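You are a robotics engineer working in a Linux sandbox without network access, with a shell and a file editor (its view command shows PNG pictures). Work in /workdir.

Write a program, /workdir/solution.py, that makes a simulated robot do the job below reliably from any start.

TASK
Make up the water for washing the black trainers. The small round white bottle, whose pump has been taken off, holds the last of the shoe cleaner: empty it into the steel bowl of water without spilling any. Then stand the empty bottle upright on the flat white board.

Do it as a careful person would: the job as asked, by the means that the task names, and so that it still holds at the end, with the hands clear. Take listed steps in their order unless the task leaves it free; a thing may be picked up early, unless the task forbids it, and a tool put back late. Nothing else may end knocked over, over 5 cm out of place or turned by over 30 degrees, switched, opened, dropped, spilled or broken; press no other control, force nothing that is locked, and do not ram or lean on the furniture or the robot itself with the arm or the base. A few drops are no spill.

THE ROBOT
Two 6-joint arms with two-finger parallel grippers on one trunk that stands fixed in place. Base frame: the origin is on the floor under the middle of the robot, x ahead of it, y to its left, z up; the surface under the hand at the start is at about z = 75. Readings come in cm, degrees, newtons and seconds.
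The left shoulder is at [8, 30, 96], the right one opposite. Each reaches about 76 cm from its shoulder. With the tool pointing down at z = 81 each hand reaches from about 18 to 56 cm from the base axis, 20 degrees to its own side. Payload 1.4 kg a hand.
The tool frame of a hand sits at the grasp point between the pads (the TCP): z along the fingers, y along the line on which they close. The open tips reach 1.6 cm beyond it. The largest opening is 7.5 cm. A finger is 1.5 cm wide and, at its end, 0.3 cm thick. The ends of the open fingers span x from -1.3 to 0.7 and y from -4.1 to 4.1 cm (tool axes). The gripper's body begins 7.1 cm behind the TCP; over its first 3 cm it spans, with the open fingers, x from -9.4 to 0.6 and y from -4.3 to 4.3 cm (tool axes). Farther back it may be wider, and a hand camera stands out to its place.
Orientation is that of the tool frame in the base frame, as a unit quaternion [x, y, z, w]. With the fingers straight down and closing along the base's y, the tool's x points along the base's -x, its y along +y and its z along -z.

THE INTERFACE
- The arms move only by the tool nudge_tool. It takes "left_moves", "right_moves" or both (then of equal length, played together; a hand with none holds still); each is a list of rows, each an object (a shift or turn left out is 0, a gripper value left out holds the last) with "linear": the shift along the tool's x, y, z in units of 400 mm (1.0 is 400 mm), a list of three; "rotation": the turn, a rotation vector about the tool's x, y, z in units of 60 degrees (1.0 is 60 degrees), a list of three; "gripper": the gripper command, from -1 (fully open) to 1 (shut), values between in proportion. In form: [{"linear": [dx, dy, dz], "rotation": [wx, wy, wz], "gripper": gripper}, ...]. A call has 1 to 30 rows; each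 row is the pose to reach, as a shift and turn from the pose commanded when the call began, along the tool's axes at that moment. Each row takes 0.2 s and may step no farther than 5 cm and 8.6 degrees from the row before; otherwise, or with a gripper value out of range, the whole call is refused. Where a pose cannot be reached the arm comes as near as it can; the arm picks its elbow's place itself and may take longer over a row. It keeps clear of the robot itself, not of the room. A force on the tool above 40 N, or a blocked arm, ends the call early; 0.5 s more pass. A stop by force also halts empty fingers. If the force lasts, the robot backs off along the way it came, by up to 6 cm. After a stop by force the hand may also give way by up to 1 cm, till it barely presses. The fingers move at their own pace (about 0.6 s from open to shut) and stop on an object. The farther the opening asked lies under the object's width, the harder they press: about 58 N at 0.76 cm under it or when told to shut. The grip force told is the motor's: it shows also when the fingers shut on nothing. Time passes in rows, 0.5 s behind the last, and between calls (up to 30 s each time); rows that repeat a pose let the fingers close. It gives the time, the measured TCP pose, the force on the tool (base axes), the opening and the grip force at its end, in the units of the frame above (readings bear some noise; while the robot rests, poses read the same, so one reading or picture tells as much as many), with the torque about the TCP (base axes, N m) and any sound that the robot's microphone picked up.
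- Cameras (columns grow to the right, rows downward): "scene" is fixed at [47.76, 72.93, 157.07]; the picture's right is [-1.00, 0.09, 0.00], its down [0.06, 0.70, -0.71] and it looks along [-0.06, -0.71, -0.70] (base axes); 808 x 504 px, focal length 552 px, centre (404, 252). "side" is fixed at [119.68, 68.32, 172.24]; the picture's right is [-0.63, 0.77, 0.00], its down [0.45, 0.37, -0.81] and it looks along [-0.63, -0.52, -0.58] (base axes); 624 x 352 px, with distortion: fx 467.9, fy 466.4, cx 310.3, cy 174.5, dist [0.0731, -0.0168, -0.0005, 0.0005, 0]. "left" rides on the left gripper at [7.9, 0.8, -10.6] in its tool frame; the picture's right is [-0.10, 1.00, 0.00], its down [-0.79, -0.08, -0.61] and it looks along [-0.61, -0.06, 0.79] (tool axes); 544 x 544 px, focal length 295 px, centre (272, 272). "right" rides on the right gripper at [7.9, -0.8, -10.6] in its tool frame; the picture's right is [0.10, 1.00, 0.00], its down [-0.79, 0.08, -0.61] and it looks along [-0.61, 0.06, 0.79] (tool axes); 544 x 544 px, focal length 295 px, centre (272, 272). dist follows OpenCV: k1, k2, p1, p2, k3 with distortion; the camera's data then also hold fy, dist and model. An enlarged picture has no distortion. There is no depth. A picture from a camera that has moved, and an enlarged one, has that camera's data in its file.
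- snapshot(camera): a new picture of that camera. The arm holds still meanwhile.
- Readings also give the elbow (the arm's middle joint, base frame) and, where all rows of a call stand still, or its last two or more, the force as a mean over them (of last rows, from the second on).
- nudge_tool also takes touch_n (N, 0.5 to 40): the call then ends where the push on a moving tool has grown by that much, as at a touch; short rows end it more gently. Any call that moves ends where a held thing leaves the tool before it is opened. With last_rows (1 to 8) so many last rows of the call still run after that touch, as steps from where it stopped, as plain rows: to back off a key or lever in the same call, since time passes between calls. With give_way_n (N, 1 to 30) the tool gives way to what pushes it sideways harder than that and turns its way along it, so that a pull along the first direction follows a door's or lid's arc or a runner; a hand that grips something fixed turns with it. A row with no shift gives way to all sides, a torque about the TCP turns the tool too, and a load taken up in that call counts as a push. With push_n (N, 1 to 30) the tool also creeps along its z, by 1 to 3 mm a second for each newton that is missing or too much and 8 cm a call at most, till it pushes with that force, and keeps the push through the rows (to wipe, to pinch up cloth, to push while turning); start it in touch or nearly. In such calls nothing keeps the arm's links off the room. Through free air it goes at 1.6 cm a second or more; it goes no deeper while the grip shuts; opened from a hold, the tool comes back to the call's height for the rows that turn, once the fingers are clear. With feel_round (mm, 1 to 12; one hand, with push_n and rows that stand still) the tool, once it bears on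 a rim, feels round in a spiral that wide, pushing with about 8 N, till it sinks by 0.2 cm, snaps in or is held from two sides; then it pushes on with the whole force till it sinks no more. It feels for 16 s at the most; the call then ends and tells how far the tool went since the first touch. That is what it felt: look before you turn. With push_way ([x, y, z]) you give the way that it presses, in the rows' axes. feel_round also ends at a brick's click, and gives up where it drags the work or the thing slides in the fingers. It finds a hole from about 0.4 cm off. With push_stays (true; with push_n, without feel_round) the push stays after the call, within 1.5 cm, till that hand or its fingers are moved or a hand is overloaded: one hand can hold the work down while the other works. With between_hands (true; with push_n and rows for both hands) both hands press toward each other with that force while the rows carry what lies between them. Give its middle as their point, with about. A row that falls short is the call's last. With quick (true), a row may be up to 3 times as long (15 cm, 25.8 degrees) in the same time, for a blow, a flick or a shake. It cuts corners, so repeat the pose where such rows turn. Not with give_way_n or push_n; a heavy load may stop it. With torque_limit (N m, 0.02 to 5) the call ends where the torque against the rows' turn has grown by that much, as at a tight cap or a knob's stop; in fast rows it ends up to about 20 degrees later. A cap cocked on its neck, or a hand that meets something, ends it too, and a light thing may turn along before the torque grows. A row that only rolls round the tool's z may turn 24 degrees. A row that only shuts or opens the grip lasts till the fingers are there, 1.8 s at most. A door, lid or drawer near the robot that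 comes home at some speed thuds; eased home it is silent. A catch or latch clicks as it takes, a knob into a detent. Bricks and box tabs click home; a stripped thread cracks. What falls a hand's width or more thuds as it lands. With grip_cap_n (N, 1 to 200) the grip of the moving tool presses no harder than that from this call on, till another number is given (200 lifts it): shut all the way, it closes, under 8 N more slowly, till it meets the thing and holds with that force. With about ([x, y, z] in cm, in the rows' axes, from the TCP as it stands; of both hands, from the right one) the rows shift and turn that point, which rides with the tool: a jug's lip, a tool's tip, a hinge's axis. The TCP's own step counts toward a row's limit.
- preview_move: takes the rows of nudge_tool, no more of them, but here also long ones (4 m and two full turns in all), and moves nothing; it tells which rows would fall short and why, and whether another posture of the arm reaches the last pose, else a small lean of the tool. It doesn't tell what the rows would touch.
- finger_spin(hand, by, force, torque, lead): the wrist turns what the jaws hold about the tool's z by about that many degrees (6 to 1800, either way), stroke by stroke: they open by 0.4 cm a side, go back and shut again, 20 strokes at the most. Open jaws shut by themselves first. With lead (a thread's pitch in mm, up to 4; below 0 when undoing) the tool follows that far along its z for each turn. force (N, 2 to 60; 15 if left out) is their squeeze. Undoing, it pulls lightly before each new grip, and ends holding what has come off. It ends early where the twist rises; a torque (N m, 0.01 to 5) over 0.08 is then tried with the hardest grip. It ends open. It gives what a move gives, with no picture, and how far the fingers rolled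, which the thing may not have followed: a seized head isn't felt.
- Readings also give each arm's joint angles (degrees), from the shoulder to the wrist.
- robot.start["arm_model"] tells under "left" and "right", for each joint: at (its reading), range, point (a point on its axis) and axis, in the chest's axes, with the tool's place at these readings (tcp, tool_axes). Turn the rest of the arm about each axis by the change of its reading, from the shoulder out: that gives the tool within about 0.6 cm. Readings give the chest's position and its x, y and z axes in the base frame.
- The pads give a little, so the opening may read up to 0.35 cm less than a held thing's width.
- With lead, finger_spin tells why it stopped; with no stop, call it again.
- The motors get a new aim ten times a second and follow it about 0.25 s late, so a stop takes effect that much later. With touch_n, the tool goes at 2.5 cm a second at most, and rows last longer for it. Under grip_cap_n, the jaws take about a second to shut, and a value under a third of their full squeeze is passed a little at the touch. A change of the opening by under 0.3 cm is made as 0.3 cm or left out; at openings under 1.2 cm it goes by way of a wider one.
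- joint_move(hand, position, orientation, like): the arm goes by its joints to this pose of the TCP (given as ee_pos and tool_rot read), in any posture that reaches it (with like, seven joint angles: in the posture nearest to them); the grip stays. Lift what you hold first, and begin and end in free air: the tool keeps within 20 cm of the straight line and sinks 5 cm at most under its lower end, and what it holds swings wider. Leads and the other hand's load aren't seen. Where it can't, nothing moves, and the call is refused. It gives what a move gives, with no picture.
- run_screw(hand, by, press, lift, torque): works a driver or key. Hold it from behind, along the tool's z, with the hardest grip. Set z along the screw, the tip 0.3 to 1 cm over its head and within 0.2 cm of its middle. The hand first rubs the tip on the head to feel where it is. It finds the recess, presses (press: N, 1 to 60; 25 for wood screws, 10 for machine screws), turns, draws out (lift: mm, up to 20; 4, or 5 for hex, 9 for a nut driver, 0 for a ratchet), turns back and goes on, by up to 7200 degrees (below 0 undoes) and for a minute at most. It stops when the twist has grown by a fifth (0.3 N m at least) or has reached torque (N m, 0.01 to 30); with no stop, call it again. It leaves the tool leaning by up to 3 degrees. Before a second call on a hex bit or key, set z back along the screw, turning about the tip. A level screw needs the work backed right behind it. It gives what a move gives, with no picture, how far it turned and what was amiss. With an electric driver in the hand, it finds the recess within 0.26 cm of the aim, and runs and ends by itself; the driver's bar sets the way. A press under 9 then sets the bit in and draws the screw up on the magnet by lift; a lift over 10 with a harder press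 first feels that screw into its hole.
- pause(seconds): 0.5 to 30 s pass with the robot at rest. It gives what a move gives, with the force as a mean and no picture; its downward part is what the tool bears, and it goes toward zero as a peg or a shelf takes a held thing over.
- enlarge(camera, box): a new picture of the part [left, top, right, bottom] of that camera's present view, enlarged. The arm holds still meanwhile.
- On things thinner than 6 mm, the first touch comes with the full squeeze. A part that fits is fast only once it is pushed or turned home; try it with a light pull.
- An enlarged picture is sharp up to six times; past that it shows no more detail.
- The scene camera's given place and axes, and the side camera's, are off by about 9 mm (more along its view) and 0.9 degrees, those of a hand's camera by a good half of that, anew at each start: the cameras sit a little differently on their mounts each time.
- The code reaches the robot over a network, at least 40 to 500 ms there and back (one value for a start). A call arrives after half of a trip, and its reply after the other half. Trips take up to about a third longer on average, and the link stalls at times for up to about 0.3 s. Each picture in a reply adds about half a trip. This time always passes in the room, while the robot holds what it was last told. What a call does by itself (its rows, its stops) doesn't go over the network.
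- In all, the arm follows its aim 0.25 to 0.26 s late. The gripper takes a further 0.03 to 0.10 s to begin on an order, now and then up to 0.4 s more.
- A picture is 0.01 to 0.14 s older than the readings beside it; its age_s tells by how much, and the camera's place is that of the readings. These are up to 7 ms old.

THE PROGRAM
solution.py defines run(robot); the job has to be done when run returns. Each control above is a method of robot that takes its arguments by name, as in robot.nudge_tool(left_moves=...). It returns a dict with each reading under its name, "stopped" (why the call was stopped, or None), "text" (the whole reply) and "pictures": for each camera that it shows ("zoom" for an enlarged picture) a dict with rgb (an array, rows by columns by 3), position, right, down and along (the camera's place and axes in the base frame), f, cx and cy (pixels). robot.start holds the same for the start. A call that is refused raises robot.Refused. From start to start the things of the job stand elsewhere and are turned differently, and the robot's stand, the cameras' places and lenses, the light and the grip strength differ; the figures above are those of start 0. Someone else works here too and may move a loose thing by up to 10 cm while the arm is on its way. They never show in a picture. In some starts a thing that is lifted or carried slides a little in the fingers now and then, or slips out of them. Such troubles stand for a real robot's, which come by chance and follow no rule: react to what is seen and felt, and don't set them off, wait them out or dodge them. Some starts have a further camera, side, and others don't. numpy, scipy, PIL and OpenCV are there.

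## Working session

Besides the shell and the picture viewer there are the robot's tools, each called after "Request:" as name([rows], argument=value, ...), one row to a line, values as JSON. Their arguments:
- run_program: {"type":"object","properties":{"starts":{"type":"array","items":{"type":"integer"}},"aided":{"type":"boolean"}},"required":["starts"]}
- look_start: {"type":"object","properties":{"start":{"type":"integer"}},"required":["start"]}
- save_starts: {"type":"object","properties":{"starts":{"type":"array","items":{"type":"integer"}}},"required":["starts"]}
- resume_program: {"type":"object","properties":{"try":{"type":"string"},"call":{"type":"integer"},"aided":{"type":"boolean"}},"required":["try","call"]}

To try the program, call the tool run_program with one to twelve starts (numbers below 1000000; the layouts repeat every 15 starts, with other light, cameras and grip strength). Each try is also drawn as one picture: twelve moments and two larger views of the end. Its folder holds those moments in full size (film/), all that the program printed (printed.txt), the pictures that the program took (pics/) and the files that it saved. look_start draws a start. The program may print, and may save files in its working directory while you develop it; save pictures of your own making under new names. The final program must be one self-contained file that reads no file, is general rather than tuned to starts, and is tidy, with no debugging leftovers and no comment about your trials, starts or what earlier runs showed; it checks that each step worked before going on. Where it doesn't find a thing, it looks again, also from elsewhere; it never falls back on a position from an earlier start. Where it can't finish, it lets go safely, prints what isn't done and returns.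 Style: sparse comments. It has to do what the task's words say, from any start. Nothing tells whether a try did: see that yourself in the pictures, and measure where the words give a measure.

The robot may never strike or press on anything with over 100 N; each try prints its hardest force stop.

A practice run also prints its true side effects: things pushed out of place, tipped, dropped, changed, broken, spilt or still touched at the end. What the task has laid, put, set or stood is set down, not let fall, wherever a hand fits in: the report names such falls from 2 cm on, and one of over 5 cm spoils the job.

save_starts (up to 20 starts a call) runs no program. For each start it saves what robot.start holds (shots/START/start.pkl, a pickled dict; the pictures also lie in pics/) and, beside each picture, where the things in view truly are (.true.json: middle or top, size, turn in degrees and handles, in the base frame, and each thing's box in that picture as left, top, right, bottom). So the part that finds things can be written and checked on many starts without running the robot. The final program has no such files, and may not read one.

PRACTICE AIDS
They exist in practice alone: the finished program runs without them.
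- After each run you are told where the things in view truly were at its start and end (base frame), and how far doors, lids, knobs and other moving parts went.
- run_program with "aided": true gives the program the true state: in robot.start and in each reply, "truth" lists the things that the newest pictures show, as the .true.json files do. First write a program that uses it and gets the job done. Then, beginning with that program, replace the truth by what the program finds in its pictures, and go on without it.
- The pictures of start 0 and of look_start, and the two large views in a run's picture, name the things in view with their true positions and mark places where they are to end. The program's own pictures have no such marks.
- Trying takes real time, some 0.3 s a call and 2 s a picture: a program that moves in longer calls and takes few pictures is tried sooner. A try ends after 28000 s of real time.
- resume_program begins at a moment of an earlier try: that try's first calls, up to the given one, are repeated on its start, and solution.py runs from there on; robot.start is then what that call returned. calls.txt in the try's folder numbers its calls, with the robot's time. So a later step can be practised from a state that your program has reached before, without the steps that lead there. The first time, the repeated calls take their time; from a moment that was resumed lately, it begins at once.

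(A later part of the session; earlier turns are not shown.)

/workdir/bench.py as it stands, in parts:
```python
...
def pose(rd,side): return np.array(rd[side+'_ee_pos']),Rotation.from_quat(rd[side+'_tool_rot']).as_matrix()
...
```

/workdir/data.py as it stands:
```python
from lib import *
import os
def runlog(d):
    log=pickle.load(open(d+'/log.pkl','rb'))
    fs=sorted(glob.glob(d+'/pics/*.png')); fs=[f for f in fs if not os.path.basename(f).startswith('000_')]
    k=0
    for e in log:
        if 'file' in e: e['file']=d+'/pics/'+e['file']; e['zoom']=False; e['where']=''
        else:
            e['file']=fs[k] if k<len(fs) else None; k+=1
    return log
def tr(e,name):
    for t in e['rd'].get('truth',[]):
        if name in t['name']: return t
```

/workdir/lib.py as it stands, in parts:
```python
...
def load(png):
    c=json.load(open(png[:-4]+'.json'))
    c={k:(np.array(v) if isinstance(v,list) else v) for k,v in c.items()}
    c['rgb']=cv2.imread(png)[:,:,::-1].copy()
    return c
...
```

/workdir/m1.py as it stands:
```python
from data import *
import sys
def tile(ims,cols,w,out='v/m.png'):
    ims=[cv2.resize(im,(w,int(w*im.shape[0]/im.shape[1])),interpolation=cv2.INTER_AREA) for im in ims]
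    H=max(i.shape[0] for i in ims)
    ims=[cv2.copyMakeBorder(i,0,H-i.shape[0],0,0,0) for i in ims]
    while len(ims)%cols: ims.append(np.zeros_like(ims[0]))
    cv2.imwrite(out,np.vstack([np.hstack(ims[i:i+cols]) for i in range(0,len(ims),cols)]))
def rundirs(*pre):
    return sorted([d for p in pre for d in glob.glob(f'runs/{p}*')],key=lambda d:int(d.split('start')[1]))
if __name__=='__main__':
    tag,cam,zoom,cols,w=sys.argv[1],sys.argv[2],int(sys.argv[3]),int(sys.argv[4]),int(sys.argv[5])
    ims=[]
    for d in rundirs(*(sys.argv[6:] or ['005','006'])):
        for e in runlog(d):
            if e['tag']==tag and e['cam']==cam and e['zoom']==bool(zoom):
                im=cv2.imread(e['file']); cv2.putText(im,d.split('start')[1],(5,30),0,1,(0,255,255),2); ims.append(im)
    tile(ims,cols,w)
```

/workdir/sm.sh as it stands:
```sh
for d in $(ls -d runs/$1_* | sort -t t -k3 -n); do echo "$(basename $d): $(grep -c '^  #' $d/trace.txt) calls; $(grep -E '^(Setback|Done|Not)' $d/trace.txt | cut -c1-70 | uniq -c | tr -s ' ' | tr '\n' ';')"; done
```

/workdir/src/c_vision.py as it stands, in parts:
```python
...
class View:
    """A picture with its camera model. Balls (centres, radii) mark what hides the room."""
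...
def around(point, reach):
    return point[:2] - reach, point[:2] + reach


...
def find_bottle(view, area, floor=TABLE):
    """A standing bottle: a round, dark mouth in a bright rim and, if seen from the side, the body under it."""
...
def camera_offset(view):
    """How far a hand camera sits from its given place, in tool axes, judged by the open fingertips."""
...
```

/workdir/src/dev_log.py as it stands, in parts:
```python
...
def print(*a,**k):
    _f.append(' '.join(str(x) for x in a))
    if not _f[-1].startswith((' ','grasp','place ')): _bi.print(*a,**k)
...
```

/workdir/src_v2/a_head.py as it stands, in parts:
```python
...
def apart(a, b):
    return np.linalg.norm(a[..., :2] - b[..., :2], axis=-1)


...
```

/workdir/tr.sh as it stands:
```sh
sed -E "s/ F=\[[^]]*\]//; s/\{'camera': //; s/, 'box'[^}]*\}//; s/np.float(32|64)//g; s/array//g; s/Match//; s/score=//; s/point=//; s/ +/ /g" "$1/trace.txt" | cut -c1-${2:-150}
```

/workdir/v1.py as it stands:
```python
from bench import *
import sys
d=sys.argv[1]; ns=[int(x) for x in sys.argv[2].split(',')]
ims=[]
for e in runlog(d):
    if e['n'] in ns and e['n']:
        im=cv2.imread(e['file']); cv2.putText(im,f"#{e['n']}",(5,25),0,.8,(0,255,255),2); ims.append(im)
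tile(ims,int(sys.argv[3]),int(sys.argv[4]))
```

Request:
run_program(starts=[1020,1035,1050,1029,1044,1059,1032,1047,1062,1034,1049,1064])

```text
start 1020: the program ran to its end; ended at 104 s after 48 calls; force stops 0; side effects: none; picture: runs/012_start1020/film.png
truly, at the start (base frame, cm): foam cleaner bottle middle [31.7, -21.3, 81.2], turned 50.0 degrees; steel bowl middle [63.7, -4.4, 79.8], turned 90.0 degrees; white shelf board middle [34.9, 25.9, 76.1], turned -171.0 degrees; pump collar middle [43.1, -38.0, 78.4], turned 142.0 degrees; foam cleaner pump middle [51.2, -36.8, 76.3], slid to -0.0 (shut 0.0, open 1.3); stiff nylon shoe brush middle [62.5, -30.8, 76.8], turned 99.0 degrees; horsehair shoe brush middle [62.1, -37.6, 77.2], turned 99.0 degrees; narrow detail brush middle [63.2, -22.7, 75.5], turned 107.0 degrees; laptop lid middle [67.8, 36.8, 86.6], turned to 111.0 degrees (shut 0.0, open 111.0); red sole brush middle [62.6, 10.9, 77.0], turned 78.0 degrees; tongue of the black left trainer middle [64.8, -48.1, 83.8], turned to -0.0 degrees (shut 0.0, open 50.0); black left trainer middle [64.6, -47.9, 81.1], turned 98.0 degrees; laptop esc key middle [71.9, 22.0, 76.5], slid to -0.0 (shut 0.0, open 0.2); laptop f one key middle [72.4, 23.8, 76.5], slid to -0.0 (shut 0.0, open 0.2); laptop f two key middle [72.9, 25.6, 76.5], slid to -0.0 (shut 0.0, open 0.2); laptop f three key middle [73.4, 27.4, 76.5], slid to -0.0 (shut 0.0, open 0.2)
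truly, at the end (base frame, cm): foam cleaner bottle middle [34.8, 25.1, 83.4], turned 69.0 degrees; steel bowl middle [63.7, -4.4, 79.8], turned 90.0 degrees; white shelf board middle [34.9, 25.9, 76.1], turned -171.0 degrees; pump collar middle [43.1, -38.0, 78.4], turned 142.0 degrees
truly, parts that move: foam cleaner pump slides from 0 (shut) to 13 (open) mm: -0 at the start, -0 to -0 on the way, -0 at the end; laptop lid turns from 0 (shut) to 111 (open) degrees: 111 at the start, 111 to 111 on the way, 111 at the end; tongue of the black left trainer turns from 0 (shut) to 50 (open) degrees: -0 at the start, -0 to -0 on the way, -0 at the end; laptop esc key slides from 0 (shut) to 2 (open) mm: -0 at the start, -0 to -0 on the way, -0 at the end; laptop f one key slides from 0 (shut) to 2 (open) mm: -0 at the start, -0 to -0 on the way, -0 at the end; laptop f two key slides from 0 (shut) to 2 (open) mm: -0 at the start, -0 to -0 on the way, -0 at the end; laptop f three key slides from 0 (shut) to 2 (open) mm: -0 at the start, -0 to -0 on the way, -0 at the end; laptop f four key slides from 0 (shut) to 2 (open) mm: -0 at the start, -0 to -0 on the way, -0 at the end
Done: the cleaner is in the bowl and the bottle stands on the board.

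start 1035: the program ran to its end; ended at 105 s after 49 calls; force stops 0; side effects: none; picture: runs/012_start1035/film.png
truly, at the start (base frame, cm): foam cleaner bottle middle [31.7, -21.3, 81.2], turned 50.0 degrees; steel bowl middle [63.7, -4.4, 79.8], turned 90.0 degrees; white shelf board middle [34.9, 25.9, 76.1], turned -171.0 degrees; pump collar middle [43.1, -38.0, 78.4], turned 142.0 degrees; foam cleaner pump middle [51.2, -36.8, 76.3], slid to -0.0 (shut 0.0, open 1.3); stiff nylon shoe brush middle [62.5, -30.8, 76.8], turned 99.0 degrees; horsehair shoe brush middle [62.1, -37.6, 77.2], turned 99.0 degrees; narrow detail brush middle [63.2, -22.7, 75.5], turned 107.0 degrees; red sole brush middle [62.6, 10.9, 77.0], turned 78.0 degrees; laptop lid middle [67.8, 36.8, 86.6], turned to 111.0 degrees (shut 0.0, open 111.0); tongue of the black left trainer middle [64.8, -48.1, 83.8], turned to -0.0 degrees (shut 0.0, open 50.0); black left trainer middle [64.6, -47.9, 81.1], turned 98.0 degrees; laptop esc key middle [71.9, 22.0, 76.5], slid to -0.0 (shut 0.0, open 0.2); laptop f one key middle [72.4, 23.8, 76.5], slid to -0.0 (shut 0.0, open 0.2); laptop f two key middle [72.9, 25.6, 76.5], slid to -0.0 (shut 0.0, open 0.2); laptop f three key middle [73.4, 27.4, 76.5], slid to -0.0 (shut 0.0, open 0.2)
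truly, at the end (base frame, cm): foam cleaner bottle middle [32.4, 27.0, 83.4], turned 69.0 degrees; steel bowl middle [63.7, -4.4, 79.8], turned 90.0 degrees; white shelf board middle [34.9, 25.9, 76.1], turned -171.0 degrees; pump collar middle [43.1, -38.0, 78.4], turned 142.0 degrees
truly, parts that move: foam cleaner pump slides from 0 (shut) to 13 (open) mm: -0 at the start, -0 to -0 on the way, -0 at the end; laptop lid turns from 0 (shut) to 111 (open) degrees: 111 at the start, 111 to 111 on the way, 111 at the end; tongue of the black left trainer turns from 0 (shut) to 50 (open) degrees: -0 at the start, -0 to -0 on the way, -0 at the end; laptop esc key slides from 0 (shut) to 2 (open) mm: -0 at the start, -0 to -0 on the way, -0 at the end; laptop f one key slides from 0 (shut) to 2 (open) mm: -0 at the start, -0 to -0 on the way, -0 at the end; laptop f two key slides from 0 (shut) to 2 (open) mm: -0 at the start, -0 to -0 on the way, -0 at the end; laptop f three key slides from 0 (shut) to 2 (open) mm: -0 at the start, -0 to -0 on the way, -0 at the end; laptop f four key slides from 0 (shut) to 2 (open) mm: -0 at the start, -0 to -0 on the way, -0 at the end
Done: the cleaner is in the bowl and the bottle stands on the board.

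start 1050: the program ran to its end; ended at 101 s after 46 calls; force stops 0; side effects: none; picture: runs/012_start1050/film.png
truly, at the start (base frame, cm): foam cleaner bottle middle [31.7, -21.3, 81.2], turned 50.0 degrees; steel bowl middle [63.7, -4.4, 79.8], turned 90.0 degrees; white shelf board middle [34.9, 25.9, 76.1], turned -171.0 degrees; pump collar middle [43.1, -38.0, 78.4], turned 142.0 degrees; foam cleaner pump middle [51.2, -36.8, 76.3], slid to -0.0 (shut 0.0, open 1.3); stiff nylon shoe brush middle [62.5, -30.8, 76.8], turned 99.0 degrees; horsehair shoe brush middle [62.1, -37.6, 77.2], turned 99.0 degrees; narrow detail brush middle [63.2, -22.7, 75.5], turned 107.0 degrees; laptop lid middle [67.8, 36.8, 86.6], turned to 111.0 degrees (shut 0.0, open 111.0); red sole brush middle [62.6, 10.9, 77.0], turned 78.0 degrees; tongue of the black left trainer middle [64.8, -48.1, 83.8], turned to -0.0 degrees (shut 0.0, open 50.0); black left trainer middle [64.6, -47.9, 81.1], turned 98.0 degrees; laptop esc key middle [71.9, 22.0, 76.5], slid to -0.0 (shut 0.0, open 0.2); laptop f one key middle [72.4, 23.8, 76.5], slid to -0.0 (shut 0.0, open 0.2); laptop f two key middle [72.9, 25.6, 76.5], slid to -0.0 (shut 0.0, open 0.2); laptop f three key middle [73.4, 27.4, 76.5], slid to -0.0 (shut 0.0, open 0.2)
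truly, at the end (base frame, cm): foam cleaner bottle middle [35.0, 25.9, 83.4], turned 70.0 degrees; steel bowl middle [63.7, -4.4, 79.8], turned 90.0 degrees; white shelf board middle [34.9, 25.9, 76.1], turned -171.0 degrees; pump collar middle [43.1, -38.0, 78.4], turned 142.0 degrees
truly, parts that move: foam cleaner pump slides from 0 (shut) to 13 (open) mm: -0 at the start, -0 to -0 on the way, -0 at the end; laptop lid turns from 0 (shut) to 111 (open) degrees: 111 at the start, 111 to 111 on the way, 111 at the end; tongue of the black left trainer turns from 0 (shut) to 50 (open) degrees: -0 at the start, -0 to -0 on the way, -0 at the end; laptop esc key slides from 0 (shut) to 2 (open) mm: -0 at the start, -0 to -0 on the way, -0 at the end; laptop f one key slides from 0 (shut) to 2 (open) mm: -0 at the start, -0 to -0 on the way, -0 at the end; laptop f two key slides from 0 (shut) to 2 (open) mm: -0 at the start, -0 to -0 on the way, -0 at the end; laptop f three key slides from 0 (shut) to 2 (open) mm: -0 at the start, -0 to -0 on the way, -0 at the end; laptop grave key slides from 0 (shut) to 2 (open) mm: -0 at the start, -0 to -0 on the way, -0 at the end
Done: the cleaner is in the bowl and the bottle stands on the board.

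start 1029: the program ran to its end; ended at 172 s after 85 calls; force stops 0; side effects: none; picture: runs/012_start1029/film.png
truly, at the start (base frame, cm): foam cleaner bottle middle [53.0, -17.1, 81.2], turned 39.0 degrees; steel bowl middle [68.7, 0.6, 79.8], turned 90.0 degrees; white shelf board middle [38.4, 29.6, 76.1], turned -79.0 degrees; pump collar middle [48.1, -33.0, 78.4], turned 142.0 degrees; foam cleaner pump middle [56.2, -31.8, 76.3], slid to -0.0 (shut 0.0, open 1.3); horsehair shoe brush middle [67.1, -32.6, 77.2], turned 99.0 degrees; red sole brush middle [67.6, 15.9, 77.0], turned 78.0 degrees; stiff nylon shoe brush middle [67.5, -25.8, 76.8], turned 99.0 degrees; narrow detail brush middle [68.2, -17.7, 75.5], turned 107.0 degrees; tongue of the black left trainer middle [69.8, -43.1, 83.8], turned to -0.0 degrees (shut 0.0, open 50.0); laptop lid middle [72.8, 41.8, 86.6], turned to 111.0 degrees (shut 0.0, open 111.0); black left trainer middle [69.6, -42.9, 81.1], turned 98.0 degrees; long-handled scouring brush middle [83.2, 18.8, 76.7], turned 83.0 degrees; laptop one key middle [78.9, 28.4, 76.5], slid to -0.0 (shut 0.0, open 0.2); laptop two key middle [79.4, 30.2, 76.5], slid to -0.0 (shut 0.0, open 0.2); laptop three key middle [79.9, 32.0, 76.5], slid to -0.0 (shut 0.0, open 0.2)
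truly, at the end (base frame, cm): foam cleaner bottle middle [40.5, 31.1, 83.4], turned 80.0 degrees; steel bowl middle [68.7, 0.6, 79.8], turned 90.0 degrees; white shelf board middle [38.4, 29.6, 76.1], turned -79.0 degrees
truly, parts that move: foam cleaner pump slides from 0 (shut) to 13 (open) mm: -0 at the start, -0 to -0 on the way, -0 at the end; tongue of the black left trainer turns from 0 (shut) to 50 (open) degrees: -0 at the start, -0 to -0 on the way, -0 at the end; laptop lid turns from 0 (shut) to 111 (open) degrees: 111 at the start, 111 to 111 on the way, 111 at the end; laptop one key slides from 0 (shut) to 2 (open) mm: -0 at the start, -0 to -0 on the way, -0 at the end; laptop two key slides from 0 (shut) to 2 (open) mm: -0 at the start, -0 to -0 on the way, -0 at the end; laptop three key slides from 0 (shut) to 2 (open) mm: -0 at the start, -0 to -0 on the way, -0 at the end; tongue of the black right trainer turns from 0 (shut) to 50 (open) degrees: -0 at the start, -0 to -0 on the way, -0 at the end; laptop esc key slides from 0 (shut) to 2 (open) mm: -0 at the start, -0 to -0 on the way, -0 at the end
Done: the cleaner is in the bowl and the bottle stands on the board.

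start 1044: the program ran to its end; ended at 170 s after 85 calls; force stops 0; side effects: none; picture: runs/012_start1044/film.png
truly, at the start (base frame, cm): foam cleaner bottle middle [53.0, -17.1, 81.2], turned 39.0 degrees; steel bowl middle [68.7, 0.6, 79.8], turned 90.0 degrees; white shelf board middle [38.4, 29.6, 76.1], turned -79.0 degrees; pump collar middle [48.1, -33.0, 78.4], turned 142.0 degrees; foam cleaner pump middle [56.2, -31.8, 76.3], slid to -0.0 (shut 0.0, open 1.3); horsehair shoe brush middle [67.1, -32.6, 77.2], turned 99.0 degrees; red sole brush middle [67.6, 15.9, 77.0], turned 78.0 degrees; stiff nylon shoe brush middle [67.5, -25.8, 76.8], turned 99.0 degrees; narrow detail brush middle [68.2, -17.7, 75.5], turned 107.0 degrees; tongue of the black left trainer middle [69.8, -43.1, 83.8], turned to -0.0 degrees (shut 0.0, open 50.0); laptop lid middle [72.8, 41.8, 86.6], turned to 111.0 degrees (shut 0.0, open 111.0); black left trainer middle [69.6, -42.9, 81.1], turned 98.0 degrees; laptop esc key middle [76.9, 27.0, 76.5], slid to -0.0 (shut 0.0, open 0.2); laptop f one key middle [77.4, 28.8, 76.5], slid to -0.0 (shut 0.0, open 0.2); laptop f two key middle [77.9, 30.6, 76.5], slid to -0.0 (shut 0.0, open 0.2); long-handled scouring brush middle [83.2, 18.8, 76.7], turned 83.0 degrees
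truly, at the end (base frame, cm): foam cleaner bottle middle [39.9, 30.5, 83.4], turned 86.0 degrees; steel bowl middle [68.7, 0.6, 79.8], turned 90.0 degrees; white shelf board middle [38.4, 29.6, 76.1], turned -79.0 degrees
truly, parts that move: foam cleaner pump slides from 0 (shut) to 13 (open) mm: -0 at the start, -0 to -0 on the way, -0 at the end; tongue of the black left trainer turns from 0 (shut) to 50 (open) degrees: -0 at the start, -0 to -0 on the way, -0 at the end; laptop lid turns from 0 (shut) to 111 (open) degrees: 111 at the start, 111 to 111 on the way, 111 at the end; laptop esc key slides from 0 (shut) to 2 (open) mm: -0 at the start, -0 to -0 on the way, -0 at the end; laptop f one key slides from 0 (shut) to 2 (open) mm: -0 at the start, -0 to -0 on the way, -0 at the end; laptop f two key slides from 0 (shut) to 2 (open) mm: -0 at the start, -0 to -0 on the way, -0 at the end; laptop f three key slides from 0 (shut) to 2 (open) mm: -0 at the start, -0 to -0 on the way, -0 at the end; laptop grave key slides from 0 (shut) to 2 (open) mm: -0 at the start, -0 to -0 on the way, -0 at the end
Done: the cleaner is in the bowl and the bottle stands on the board.

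start 1059: the program ran to its end; ended at 239 s after 95 calls; force stops 0; side effects: none; picture: runs/012_start1059/film.png
truly, at the start (base frame, cm): foam cleaner bottle middle [53.0, -17.1, 81.2], turned 39.0 degrees; steel bowl middle [68.7, 0.6, 79.8], turned 90.0 degrees; white shelf board middle [38.4, 29.6, 76.1], turned -79.0 degrees; pump collar middle [48.1, -33.0, 78.4], turned 142.0 degrees; foam cleaner pump middle [56.2, -31.8, 76.3], slid to -0.0 (shut 0.0, open 1.3); horsehair shoe brush middle [67.1, -32.6, 77.2], turned 99.0 degrees; red sole brush middle [67.6, 15.9, 77.0], turned 78.0 degrees; stiff nylon shoe brush middle [67.5, -25.8, 76.8], turned 99.0 degrees; narrow detail brush middle [68.2, -17.7, 75.5], turned 107.0 degrees; tongue of the black left trainer middle [69.8, -43.1, 83.8], turned to -0.0 degrees (shut 0.0, open 50.0); laptop lid middle [72.8, 41.8, 86.6], turned to 111.0 degrees (shut 0.0, open 111.0); black left trainer middle [69.6, -42.9, 81.1], turned 98.0 degrees; laptop esc key middle [76.9, 27.0, 76.5], slid to -0.0 (shut 0.0, open 0.2); laptop f one key middle [77.4, 28.8, 76.5], slid to -0.0 (shut 0.0, open 0.2); laptop f two key middle [77.9, 30.6, 76.5], slid to -0.0 (shut 0.0, open 0.2); long-handled scouring brush middle [83.2, 18.8, 76.7], turned 83.0 degrees
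truly, at the end (base frame, cm): foam cleaner bottle middle [36.8, 28.2, 83.4], turned 75.0 degrees; steel bowl middle [68.7, 0.6, 79.8], turned 90.0 degrees; white shelf board middle [38.4, 29.6, 76.1], turned -79.0 degrees
truly, parts that move: foam cleaner pump slides from 0 (shut) to 13 (open) mm: -0 at the start, -0 to -0 on the way, -0 at the end; tongue of the black left trainer turns from 0 (shut) to 50 (open) degrees: -0 at the start, -0 to -0 on the way, -0 at the end; laptop lid turns from 0 (shut) to 111 (open) degrees: 111 at the start, 111 to 111 on the way, 111 at the end; laptop esc key slides from 0 (shut) to 2 (open) mm: -0 at the start, -0 to -0 on the way, -0 at the end; laptop f one key slides from 0 (shut) to 2 (open) mm: -0 at the start, -0 to -0 on the way, -0 at the end; laptop f two key slides from 0 (shut) to 2 (open) mm: -0 at the start, -0 to -0 on the way, -0 at the end; laptop f three key slides from 0 (shut) to 2 (open) mm: -0 at the start, -0 to -0 on the way, -0 at the end; laptop grave key slides from 0 (shut) to 2 (open) mm: -0 at the start, -0 to -0 on the way, -0 at the end
Done: the cleaner is in the bowl and the bottle stands on the board.

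start 1032: the program ran to its end; ended at 509 s after 259 calls; force stops 0; side effects: none; picture: runs/012_start1032/film.png
truly, at the start (base frame, cm): foam cleaner bottle middle [32.5, -19.6, 81.2], turned 81.0 degrees; steel bowl middle [68.7, -4.4, 79.8], turned 90.0 degrees; white shelf board middle [41.1, 23.9, 76.1], turned -103.0 degrees; pump collar middle [48.1, -38.0, 78.4], turned 142.0 degrees; foam cleaner pump middle [56.2, -36.8, 76.3], slid to -0.0 (shut 0.0, open 1.3); stiff nylon shoe brush middle [67.5, -30.8, 76.8], turned 99.0 degrees; horsehair shoe brush middle [67.1, -37.6, 77.2], turned 99.0 degrees; narrow detail brush middle [68.2, -22.7, 75.5], turned 107.0 degrees; red sole brush middle [67.6, 10.9, 77.0], turned 78.0 degrees; laptop lid middle [72.8, 36.8, 86.6], turned to 111.0 degrees (shut 0.0, open 111.0); tongue of the black left trainer middle [69.8, -48.1, 83.8], turned to -0.0 degrees (shut 0.0, open 50.0); black left trainer middle [69.6, -47.9, 81.1], turned 98.0 degrees; laptop esc key middle [76.9, 22.0, 76.5], slid to -0.0 (shut 0.0, open 0.2); laptop f one key middle [77.4, 23.8, 76.5], slid to -0.0 (shut 0.0, open 0.2); laptop f two key middle [77.9, 25.6, 76.5], slid to -0.0 (shut 0.0, open 0.2); laptop f three key middle [78.4, 27.4, 76.5], slid to -0.0 (shut 0.0, open 0.2)
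truly, at the end (base frame, cm): foam cleaner bottle middle [32.5, -19.6, 81.2], turned 81.0 degrees; steel bowl middle [68.7, -4.4, 79.8], turned 90.0 degrees; white shelf board middle [41.1, 23.9, 76.1], turned -103.0 degrees; pump collar middle [48.1, -38.0, 78.4], turned 142.0 degrees; foam cleaner pump middle [56.2, -36.8, 76.3], slid to -0.0 (shut 0.0, open 1.3); narrow detail brush middle [68.2, -22.7, 75.5], turned 107.0 degrees; stiff nylon shoe brush middle [67.5, -30.8, 76.8], turned 99.0 degrees; horsehair shoe brush middle [67.1, -37.6, 77.2], turned 99.0 degrees
truly, parts that move: foam cleaner pump slides from 0 (shut) to 13 (open) mm: -0 at the start, -0 to -0 on the way, -0 at the end; laptop lid turns from 0 (shut) to 111 (open) degrees: 111 at the start, 111 to 111 on the way, 111 at the end; tongue of the black left trainer turns from 0 (shut) to 50 (open) degrees: -0 at the start, -0 to -0 on the way, -0 at the end; laptop esc key slides from 0 (shut) to 2 (open) mm: -0 at the start, -0 to -0 on the way, -0 at the end; laptop f one key slides from 0 (shut) to 2 (open) mm: -0 at the start, -0 to -0 on the way, -0 at the end; laptop f two key slides from 0 (shut) to 2 (open) mm: -0 at the start, -0 to -0 on the way, -0 at the end; laptop f three key slides from 0 (shut) to 2 (open) mm: -0 at the start, -0 to -0 on the way, -0 at the end; laptop f four key slides from 0 (shut) to 2 (open) mm: -0 at the start, -0 to -0 on the way, -0 at the end
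Setback: the bottle is no longer under the hand
Setback: the bottle is no longer under the hand
Setback: the bottle is no longer under the hand
Setback: the bottle is no longer under the hand
Setback: the bottle is no longer under the hand
Setback: the bottle is no longer under the hand
Setback: the bottle is no longer under the hand
Setback: the bottle is no longer under the hand
Setback: the bottle is no longer under the hand
Setback: the bottle is no longer under the hand
Setback: the bottle is no longer under the hand
Setback: the bottle is no longer under the hand
Setback: the bottle is no longer under the hand
Setback: the bottle is no longer under the hand
Setback: the bottle is no longer under the hand
Setback: the bottle is no longer under the hand
Not done: emptying the bottle into the bowl.
Not done: standing the empty bottle on the board.

start 1047: the program ran to its end; ended at 141 s after 56 calls; force stops 0; side effects: none; picture: runs/012_start1047/film.png
truly, at the start (base frame, cm): foam cleaner bottle middle [32.5, -19.6, 81.2], turned 81.0 degrees; steel bowl middle [68.7, -4.4, 79.8], turned 90.0 degrees; white shelf board middle [41.1, 23.9, 76.1], turned -103.0 degrees; pump collar middle [48.1, -38.0, 78.4], turned 142.0 degrees; foam cleaner pump middle [56.2, -36.8, 76.3], slid to -0.0 (shut 0.0, open 1.3); stiff nylon shoe brush middle [67.5, -30.8, 76.8], turned 99.0 degrees; horsehair shoe brush middle [67.1, -37.6, 77.2], turned 99.0 degrees; narrow detail brush middle [68.2, -22.7, 75.5], turned 107.0 degrees; red sole brush middle [67.6, 10.9, 77.0], turned 78.0 degrees; laptop lid middle [72.8, 36.8, 86.6], turned to 111.0 degrees (shut 0.0, open 111.0); tongue of the black left trainer middle [69.8, -48.1, 83.8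], turned to -0.0 degrees (shut 0.0, open 50.0); black left trainer middle [69.6, -47.9, 81.1], turned 98.0 degrees; laptop esc key middle [76.9, 22.0, 76.5], slid to -0.0 (shut 0.0, open 0.2); laptop f one key middle [77.4, 23.8, 76.5], slid to -0.0 (shut 0.0, open 0.2); laptop f two key middle [77.9, 25.6, 76.5], slid to -0.0 (shut 0.0, open 0.2); laptop f three key middle [78.4, 27.4, 76.5], slid to -0.0 (shut 0.0, open 0.2)
truly, at the end (base frame, cm): foam cleaner bottle middle [37.9, 19.3, 83.4], turned -85.0 degrees; steel bowl middle [68.7, -4.4, 79.8], turned 90.0 degrees; white shelf board middle [41.1, 23.9, 76.1], turned -103.0 degrees
truly, parts that move: foam cleaner pump slides from 0 (shut) to 13 (open) mm: -0 at the start, -0 to -0 on the way, -0 at the end; laptop lid turns from 0 (shut) to 111 (open) degrees: 111 at the start, 111 to 111 on the way, 111 at the end; tongue of the black left trainer turns from 0 (shut) to 50 (open) degrees: -0 at the start, -0 to -0 on the way, -0 at the end; laptop esc key slides from 0 (shut) to 2 (open) mm: -0 at the start, -0 to -0 on the way, -0 at the end; laptop f one key slides from 0 (shut) to 2 (open) mm: -0 at the start, -0 to -0 on the way, -0 at the end; laptop f two key slides from 0 (shut) to 2 (open) mm: -0 at the start, -0 to -0 on the way, -0 at the end; laptop f three key slides from 0 (shut) to 2 (open) mm: -0 at the start, -0 to -0 on the way, -0 at the end; laptop f four key slides from 0 (shut) to 2 (open) mm: -0 at the start, -0 to -0 on the way, -0 at the end
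Done: the cleaner is in the bowl and the bottle stands on the board.

start 1062: the program ran to its end; ended at 106 s after 53 calls; force stops 0; side effects: none; picture: runs/012_start1062/film.png
truly, at the start (base frame, cm): foam cleaner bottle middle [32.5, -19.6, 81.2], turned 81.0 degrees; steel bowl middle [68.7, -4.4, 79.8], turned 90.0 degrees; white shelf board middle [41.1, 23.9, 76.1], turned -103.0 degrees; pump collar middle [48.1, -38.0, 78.4], turned 142.0 degrees; foam cleaner pump middle [56.2, -36.8, 76.3], slid to -0.0 (shut 0.0, open 1.3); stiff nylon shoe brush middle [67.5, -30.8, 76.8], turned 99.0 degrees; horsehair shoe brush middle [67.1, -37.6, 77.2], turned 99.0 degrees; narrow detail brush middle [68.2, -22.7, 75.5], turned 107.0 degrees; red sole brush middle [67.6, 10.9, 77.0], turned 78.0 degrees; laptop lid middle [72.8, 36.8, 86.6], turned to 111.0 degrees (shut 0.0, open 111.0); tongue of the black left trainer middle [69.8, -48.1, 83.8], turned to -0.0 degrees (shut 0.0, open 50.0); black left trainer middle [69.6, -47.9, 81.1], turned 98.0 degrees; laptop esc key middle [76.9, 22.0, 76.5], slid to -0.0 (shut 0.0, open 0.2); laptop f one key middle [77.4, 23.8, 76.5], slid to -0.0 (shut 0.0, open 0.2); laptop f two key middle [77.9, 25.6, 76.5], slid to -0.0 (shut 0.0, open 0.2); laptop f three key middle [78.4, 27.4, 76.5], slid to -0.0 (shut 0.0, open 0.2)
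truly, at the end (base frame, cm): foam cleaner bottle middle [41.3, 22.9, 83.4], turned 102.0 degrees; steel bowl middle [68.7, -4.4, 79.8], turned 90.0 degrees; white shelf board middle [41.1, 23.9, 76.1], turned -103.0 degrees
truly, parts that move: foam cleaner pump slides from 0 (shut) to 13 (open) mm: -0 at the start, -0 to -0 on the way, -0 at the end; laptop lid turns from 0 (shut) to 111 (open) degrees: 111 at the start, 111 to 111 on the way, 111 at the end; tongue of the black left trainer turns from 0 (shut) to 50 (open) degrees: -0 at the start, -0 to -0 on the way, -0 at the end; laptop esc key slides from 0 (shut) to 2 (open) mm: -0 at the start, -0 to -0 on the way, -0 at the end; laptop f one key slides from 0 (shut) to 2 (open) mm: -0 at the start, -0 to -0 on the way, -0 at the end; laptop f two key slides from 0 (shut) to 2 (open) mm: -0 at the start, -0 to -0 on the way, -0 at the end; laptop f three key slides from 0 (shut) to 2 (open) mm: -0 at the start, -0 to -0 on the way, -0 at the end; laptop f four key slides from 0 (shut) to 2 (open) mm: -0 at the start, -0 to -0 on the way, -0 at the end
Done: the cleaner is in the bowl and the bottle stands on the board.

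start 1034: the program ran to its end; ended at 117 s after 53 calls; force stops 0; side effects: none; picture: runs/012_start1034/film.png
truly, at the start (base frame, cm): foam cleaner bottle middle [39.5, -11.9, 81.2], turned 146.0 degrees; steel bowl middle [68.7, 0.6, 79.8], turned 90.0 degrees; white shelf board middle [44.5, 24.8, 76.1], turned 91.0 degrees; pump collar middle [48.1, -33.0, 78.4], turned 142.0 degrees; foam cleaner pump middle [56.2, -31.8, 76.3], slid to -0.0 (shut 0.0, open 1.3); horsehair shoe brush middle [67.1, -32.6, 77.2], turned 99.0 degrees; red sole brush middle [67.6, 15.9, 77.0], turned 78.0 degrees; stiff nylon shoe brush middle [67.5, -25.8, 76.8], turned 99.0 degrees; narrow detail brush middle [68.2, -17.7, 75.5], turned 107.0 degrees; tongue of the black left trainer middle [69.8, -43.1, 83.8], turned to -0.0 degrees (shut 0.0, open 50.0); laptop lid middle [72.8, 41.8, 86.6], turned to 111.0 degrees (shut 0.0, open 111.0); black left trainer middle [69.6, -42.9, 81.1], turned 98.0 degrees; laptop esc key middle [76.9, 27.0, 76.5], slid to -0.0 (shut 0.0, open 0.2); laptop f one key middle [77.4, 28.8, 76.5], slid to -0.0 (shut 0.0, open 0.2); laptop f two key middle [77.9, 30.6, 76.5], slid to -0.0 (shut 0.0, open 0.2); long-handled scouring brush middle [83.2, 18.8, 76.7], turned 83.0 degrees
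truly, at the end (base frame, cm): foam cleaner bottle middle [43.3, 25.4, 83.4], turned 176.0 degrees; steel bowl middle [68.7, 0.6, 79.8], turned 90.0 degrees; white shelf board middle [44.5, 24.8, 76.1], turned 91.0 degrees
truly, parts that move: foam cleaner pump slides from 0 (shut) to 13 (open) mm: -0 at the start, -0 to -0 on the way, -0 at the end; tongue of the black left trainer turns from 0 (shut) to 50 (open) degrees: -0 at the start, -0 to -0 on the way, -0 at the end; laptop lid turns from 0 (shut) to 111 (open) degrees: 111 at the start, 111 to 111 on the way, 111 at the end; laptop esc key slides from 0 (shut) to 2 (open) mm: -0 at the start, -0 to -0 on the way, -0 at the end; laptop f one key slides from 0 (shut) to 2 (open) mm: -0 at the start, -0 to -0 on the way, -0 at the end; laptop f two key slides from 0 (shut) to 2 (open) mm: -0 at the start, -0 to -0 on the way, -0 at the end; laptop grave key slides from 0 (shut) to 2 (open) mm: -0 at the start, -0 to -0 on the way, -0 at the end; laptop one key slides from 0 (shut) to 2 (open) mm: -0 at the start, -0 to -0 on the way, -0 at the end
Done: the cleaner is in the bowl and the bottle stands on the board.

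start 1049: the program ran to its end; ended at 110 s after 53 calls; force stops 0; side effects: none; picture: runs/012_start1049/film.png
truly, at the start (base frame, cm): foam cleaner bottle middle [39.5, -11.9, 81.2], turned 146.0 degrees; steel bowl middle [68.7, 0.6, 79.8], turned 90.0 degrees; white shelf board middle [44.5, 24.8, 76.1], turned 91.0 degrees; pump collar middle [48.1, -33.0, 78.4], turned 142.0 degrees; foam cleaner pump middle [56.2, -31.8, 76.3], slid to -0.0 (shut 0.0, open 1.3); red sole brush middle [67.6, 15.9, 77.0], turned 78.0 degrees; horsehair shoe brush middle [67.1, -32.6, 77.2], turned 99.0 degrees; stiff nylon shoe brush middle [67.5, -25.8, 76.8], turned 99.0 degrees; narrow detail brush middle [68.2, -17.7, 75.5], turned 107.0 degrees; tongue of the black left trainer middle [69.8, -43.1, 83.8], turned to -0.0 degrees (shut 0.0, open 50.0); laptop lid middle [72.8, 41.8, 86.6], turned to 111.0 degrees (shut 0.0, open 111.0); black left trainer middle [69.6, -42.9, 81.1], turned 98.0 degrees; laptop esc key middle [76.9, 27.0, 76.5], slid to -0.0 (shut 0.0, open 0.2); laptop f one key middle [77.4, 28.8, 76.5], slid to -0.0 (shut 0.0, open 0.2); laptop f two key middle [77.9, 30.6, 76.5], slid to -0.0 (shut 0.0, open 0.2); long-handled scouring brush middle [83.2, 18.8, 76.7], turned 83.0 degrees
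truly, at the end (base frame, cm): foam cleaner bottle middle [43.2, 25.2, 83.4], turned 176.0 degrees; steel bowl middle [68.7, 0.6, 79.8], turned 90.0 degrees; white shelf board middle [44.5, 24.8, 76.1], turned 91.0 degrees
truly, parts that move: foam cleaner pump slides from 0 (shut) to 13 (open) mm: -0 at the start, -0 to -0 on the way, -0 at the end; tongue of the black left trainer turns from 0 (shut) to 50 (open) degrees: -0 at the start, -0 to -0 on the way, -0 at the end; laptop lid turns from 0 (shut) to 111 (open) degrees: 111 at the start, 111 to 111 on the way, 111 at the end; laptop esc key slides from 0 (shut) to 2 (open) mm: -0 at the start, -0 to -0 on the way, -0 at the end; laptop f one key slides from 0 (shut) to 2 (open) mm: -0 at the start, -0 to -0 on the way, -0 at the end; laptop f two key slides from 0 (shut) to 2 (open) mm: -0 at the start, -0 to -0 on the way, -0 at the end; laptop f three key slides from 0 (shut) to 2 (open) mm: -0 at the start, -0 to -0 on the way, -0 at the end; laptop grave key slides from 0 (shut) to 2 (open) mm: -0 at the start, -0 to -0 on the way, -0 at the end
Done: the cleaner is in the bowl and the bottle stands on the board.

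start 1064: the program ran to its end; ended at 108 s after 51 calls; force stops 0; side effects: none; picture: runs/012_start1064/film.png
truly, at the start (base frame, cm): foam cleaner bottle middle [39.5, -11.9, 81.2], turned 146.0 degrees; steel bowl middle [68.7, 0.6, 79.8], turned 90.0 degrees; white shelf board middle [44.5, 24.8, 76.1], turned 91.0 degrees; pump collar middle [48.1, -33.0, 78.4], turned 142.0 degrees; foam cleaner pump middle [56.2, -31.8, 76.3], slid to -0.0 (shut 0.0, open 1.3); horsehair shoe brush middle [67.1, -32.6, 77.2], turned 99.0 degrees; red sole brush middle [67.6, 15.9, 77.0], turned 78.0 degrees; stiff nylon shoe brush middle [67.5, -25.8, 76.8], turned 99.0 degrees; narrow detail brush middle [68.2, -17.7, 75.5], turned 107.0 degrees; tongue of the black left trainer middle [69.8, -43.1, 83.8], turned to -0.0 degrees (shut 0.0, open 50.0); laptop lid middle [72.8, 41.8, 86.6], turned to 111.0 degrees (shut 0.0, open 111.0); black left trainer middle [69.6, -42.9, 81.1], turned 98.0 degrees; laptop esc key middle [76.9, 27.0, 76.5], slid to -0.0 (shut 0.0, open 0.2); laptop f one key middle [77.4, 28.8, 76.5], slid to -0.0 (shut 0.0, open 0.2); laptop f two key middle [77.9, 30.6, 76.5], slid to -0.0 (shut 0.0, open 0.2); long-handled scouring brush middle [83.2, 18.8, 76.7], turned 83.0 degrees
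truly, at the end (base frame, cm): foam cleaner bottle middle [46.9, 26.3, 83.4], turned -180.0 degrees; steel bowl middle [68.7, 0.6, 79.8], turned 90.0 degrees; white shelf board middle [44.5, 24.8, 76.1], turned 91.0 degrees
truly, parts that move: foam cleaner pump slides from 0 (shut) to 13 (open) mm: -0 at the start, -0 to -0 on the way, -0 at the end; tongue of the black left trainer turns from 0 (shut) to 50 (open) degrees: -0 at the start, -0 to -0 on the way, -0 at the end; laptop lid turns from 0 (shut) to 111 (open) degrees: 111 at the start, 111 to 111 on the way, 111 at the end; laptop esc key slides from 0 (shut) to 2 (open) mm: -0 at the start, -0 to -0 on the way, -0 at the end; laptop f one key slides from 0 (shut) to 2 (open) mm: -0 at the start, -0 to -0 on the way, -0 at the end; laptop f two key slides from 0 (shut) to 2 (open) mm: -0 at the start, -0 to -0 on the way, -0 at the end; laptop f three key slides from 0 (shut) to 2 (open) mm: -0 at the start, -0 to -0 on the way, -0 at the end; laptop grave key slides from 0 (shut) to 2 (open) mm: -0 at the start, -0 to -0 on the way, -0 at the end
Done: the cleaner is in the bowl and the bottle stands on the board.
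```

```bash
cd /workdir; sh sm.sh 012; sh tr.sh runs/012_start1032 130 | sed -n 5,45p; for d in runs/012_*; do echo $(basename $d) $(grep -B2 -m1 -E 'pick_up>grip' $d/trace.txt | sed -E 's/ F=.*//; s/#[0-9]+ //; s/t=[0-9.]+ //; s/pic.*sight_bottle//'); done
```

```text
012_start1020: 48 calls;  1 Done: the cleaner is in the bowl and the bottle stands on the board.;
012_start1029: 85 calls;  1 Done: the cleaner is in the bowl and the bottle stands on the board.;
012_start1032: 259 calls;  16 Setback: the bottle is no longer under the hand; 1 Not done: emptying the bottle into the bowl.; 1 Not done: standing the empty bottle on the board.;
012_start1034: 53 calls;  1 Done: the cleaner is in the bowl and the bottle stands on the board.;
012_start1035: 49 calls;  1 Done: the cleaner is in the bowl and the bottle stands on the board.;
012_start1044: 85 calls;  1 Done: the cleaner is in the bowl and the bottle stands on the board.;
012_start1047: 56 calls;  1 Done: the cleaner is in the bowl and the bottle stands on the board.;
012_start1049: 53 calls;  1 Done: the cleaner is in the bowl and the bottle stands on the board.;
012_start1050: 46 calls;  1 Done: the cleaner is in the bowl and the bottle stands on the board.;
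012_start1059: 95 calls;  1 Done: the cleaner is in the bowl and the bottle stands on the board.;
012_start1062: 53 calls;  1 Done: the cleaner is in the bowl and the bottle stands on the board.;
012_start1064: 51 calls;  1 Done: the cleaner is in the bowl and the bottle stands on the board.;
 #5 pic 'scene' start survey>fixed_views
 #6 pic 'side' start survey>fixed_views
 agree 1.23 [70.05 -3.64 84.6 ] 0.0 [(0.59, 2.9), (0.64, 4.0)]
 agree 0.92 [42.8 25. 77.2] 78.0 [(0.08, 2.7), (0.92, 3.2)]
 agree 2.14 [ 34.29 -18.67 75. ] 0.0 [(1.18, 4.4), (0.96, 5.0)]
 #7 t=19.7 l pick_up>travel n=18 p=[46.32, 21.38, 106.88] w=7.5 g=0.0 
 #8 t=23.9 l pick_up>travel n=18 p=[36.02, -16.19, 98.41] w=7.5 g=0.1 
 #9 pic 'left'} start pick_up>sight_bottle
 sight_bottle [ 32.13 -20.23 75. ]
 #10 t=25.5 l pick_up>travel n=4 p=[31.95, -20.25, 91.67] w=7.5 g=0.0 
 #11 t=26.6 l pick_up>settle>line n=3 p=[32.18, -20.36, 89.77] w=7.5 g=0.1 
 #12 t=27.4 l pick_up>settle>line n=1 p=[32.14, -20.3, 89.22] w=7.5 g=0.1 
 #13 pic 'left'} start pick_up>sight_bottle
 sight_bottle [ 32.13 -19.87 75. ]
 #14 t=28.3 l pick_up>settle>line n=1 p=[31.97, -19.83, 88.95] w=7.5 g=0.1 
 #15 t=29.1 l pick_up>settle>line n=1 p=[32.07, -19.81, 89.04] w=7.5 g=0.0 
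 #16 pic 'left'} start pick_up>sight_bottle
 sight_bottle [ 32.25 -19.75 75. ]
 #17 t=31.2 l pick_up>settle>line n=7 p=[32.47, -20.21, 84.62] w=7.5 g=0.1 
 #18 t=32.4 l pick_up>settle>line n=3 p=[32.25, -19.71, 82.72] w=7.5 g=0.0 
 #19 pic 'left'} start pick_up>sight_bottle
 sight_bottle None
Setback: the bottle is no longer under the hand
 #20 t=35.5 l get_clear>rise n=12 p=[32.41, -19.67, 96.26] w=7.5 g=0.1 
 #21 t=40.1 l survey>park>travel n=20 p=[46.99, 19.32, 105.81] w=7.5 g=0.1 
 #22 t=44.5 l survey>park>travel n=19 p=[17.91, 47.15, 105.35] w=7.5 g=0.0 
 #23 pic 'scene' start survey>fixed_views
 #24 pic 'side' start survey>fixed_views
 agree 1.22 [70.05 -3.64 84.6 ] 0.0 [(0.58, 2.9), (0.64, 4.0)]
 agree 1.12 [42.8 25. 77.2] 78.0 [(0.2, 3.0), (0.08, 2.7), (0.92, 3.2)]
 agree 2.09 [ 34.3 -18.66 75. ] 0.0 [(1.19, 4.4), (0.9, 5.0)]
 #25 t=52.9 l pick_up>travel n=18 p=[46.52, 21.7, 106.65] w=7.5 g=0.1 
 #26 t=57.1 l pick_up>travel n=18 p=[35.96, -16.19, 98.03] w=7.5 g=0.0 
 #27 pic 'left'} start pick_up>sight_bottle
 sight_bottle [ 32.14 -20.22 75. ]
 #28 t=58.7 l pick_up>travel n=4 p=[32.07, -20.28, 92.23] w=7.5 g=0.1 
 #29 t=60.0 l pick_up>settle>line n=4 p=[32.12, -20.24, 89.04] w=7.5 g=0.0 
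 #30 pic 'left'} start pick_up>sight_bottle
 sight_bottle [ 32.14 -19.86 75. ]
 #31 t=61.0 l pick_up>settle>line n=1 p=[32.04, -19.97, 89.27] w=7.5 g=0.0 
 #32 pic 'left'} start pick_up>sight_bottle
012_start1020 sight_bottle [ 31.39 -21.77 75. ] l pick_up>grip n=1 p=[31.56, -21.64, 82.58]
012_start1029 sight_bottle [ 53.43 -17. 75. ] r pick_up>grip n=1 p=[53.03, -17.23, 82.5]
012_start1032
012_start1034 sight_bottle [ 39.04 -12.59 75. ] l pick_up>grip n=1 p=[38.98, -12.61, 82.42]
012_start1035 sight_bottle [ 31.32 -21.8 75. ] l pick_up>grip n=1 p=[31.36, -21.8, 82.38]
012_start1044 sight_bottle [ 53.48 -16.98 75. ] r pick_up>grip n=1 p=[53.26, -17.27, 82.7]
012_start1047 sight_bottle [ 32.18 -20.3 75. ] r pick_up>grip n=1 p=[32.14, -20.45, 82.67]
012_start1049 sight_bottle [ 38.93 -12.61 75. ] l pick_up>grip n=1 p=[38.88, -12.72, 82.39]
012_start1050 sight_bottle [ 31.36 -21.97 75. ] l pick_up>grip n=1 p=[31.44, -21.7, 82.41]
012_start1059 sight_bottle [ 53.41 -16.99 75. ] r pick_up>grip n=1 p=[53.21, -17.3, 82.51]
012_start1062 sight_bottle [ 32.44 -19.49 75. ] l pick_up>grip n=1 p=[32.34, -19.77, 82.54]
012_start1064 sight_bottle [ 39. -12.32 75. ] l pick_up>grip n=1 p=[39.12, -12.68, 82.65]
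```

```bash
cd /workdir; python v1.py runs/012_start1032 9,16,19 3 430; python - <<'E'
from bench import *
import glob
for d in sorted(glob.glob('runs/01[12]_*')):
    L=[e for e in runlog(d) if e.get('where','').endswith('sight_bottle')]
    out=[]
    for e in L[:5]:
        t,a=pose(e['rd'],e['cam']); v=View(load(e['file']))
        v.tool=a; v.tcp=t
        off,q=camera_offset(v); v.eye=v.eye+a@off
        m=max(find_bottle(v,around(t,16),75),key=lambda m:m.score)
        out.append(f"z{t[2]:.0f}:{m.score:.2f}/{apart(m.point,t):.1f}")
    print(d[-4:],L[0]['cam'][0],off,round(float(q),2),*out)
E
```

```text
1001 r [-0.35  0.    0.28] 0.6 z98:0.85/4.1 z89:0.95/0.7 z89:0.98/0.0 z83:1.00/0.1
1002 r [-0.22  0.11 -0.21] 0.82 z97:0.93/3.1 z89:0.99/0.2 z83:0.99/0.0
1003 r [ 0.96 -0.24 -0.23] 0.76 z98:0.87/3.2 z89:0.72/0.8 z89:0.88/0.2 z83:0.77/0.7
1004 r [-0.47 -0.15  0.4 ] 0.81 z97:0.84/4.4 z89:0.92/0.5 z89:0.96/0.3 z83:1.01/0.5 z98:0.83/1.5
1005 r [-0.22  0.34 -0.21] 0.84 z97:0.68/5.6 z89:0.83/0.9 z89:0.87/0.2 z89:0.85/0.1 z83:0.95/0.4
1006 r [0.43 0.06 0.05] 0.73 z98:0.95/4.1 z89:0.95/0.5 z89:0.94/0.1 z83:0.98/0.4
1007 r [ 0.31 -0.49  0.32] 0.75 z97:0.92/5.0 z89:1.01/0.4 z89:1.02/0.2 z83:0.99/0.2
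1008 r [-0.56  0.39  0.01] 0.83 z97:0.98/2.2 z90:1.00/0.5 z89:1.03/0.2 z83:0.95/0.1
1009 r [-0.44  0.11  0.29] 0.63 z98:0.72/3.9 z89:0.81/0.5 z89:0.74/0.2 z83:0.97/0.3
1010 r [ 0.19  0.11 -0.22] 0.82 z97:0.88/3.9 z89:1.03/0.4 z89:1.03/0.2 z83:1.01/0.2
1011 r [ 0.21 -0.26 -0.59] 0.82 z97:0.83/4.7 z89:1.03/0.4 z89:0.99/0.1 z83:1.03/0.0
1012 r [ 0.35  0.26 -0.05] 0.83 z97:0.96/3.4 z89:0.99/0.6 z89:1.03/0.1 z83:1.00/0.2
1020 l [-0.29  0.51 -0.02] 0.65 z98:0.83/3.4 z89:0.82/0.2 z83:0.81/0.3
1029 r [-0.97  0.39 -0.58] 0.8 z98:0.81/3.7 z89:0.96/0.3 z83:1.04/0.4 z98:0.76/2.0 z89:0.78/0.6
1032 l [-0.17 -0.41  1.06] 0.74 z98:0.70/5.6 z89:0.01/1.0 z89:-0.09/0.8 z83:0.17/0.2 z98:0.70/5.5
1034 l [ 0.81 -0.09 -1.16] 0.61 z98:0.95/0.9 z89:0.88/0.6 z89:0.89/0.1 z82:0.96/0.2
1035 l [ 0.69 -0.23 -0.54] 0.81 z98:0.84/3.8 z89:0.79/0.2 z89:0.86/0.2 z83:0.84/0.1
1044 r [ 0.4  -0.51 -0.69] 0.8 z98:0.87/3.7 z89:1.01/0.3 z90:1.05/0.2 z83:1.03/0.3 z98:0.76/2.4
1047 r [-0.09  0.04 -0.36] 0.82 z97:0.93/4.2 z89:1.00/0.4 z89:1.02/0.1 z83:0.99/0.1
1049 l [-0.3   0.36  0.47] 0.55 z98:0.68/5.6 z89:0.81/0.7 z89:0.87/0.1 z83:0.76/0.2
1050 l [ 0.74 -0.28 -0.67] 0.83 z98:0.90/3.1 z90:0.89/0.3 z83:0.98/0.2
1059 r [-0.13  0.38 -0.06] 0.81 z98:0.96/1.5 z89:1.02/0.5 z90:1.02/0.2 z83:1.05/0.3 z98:0.51/5.5
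1062 l [ 0.5   0.04 -0.28] 0.69 z99:0.94/2.9 z89:0.76/0.3 z89:0.38/0.3 z89:0.47/0.2 z83:0.56/0.2
1064 l [ 0.47 -0.39 -0.37] 0.68 z98:0.92/1.7 z89:0.91/0.5 z90:0.97/0.2 z83:0.96/0.2
```

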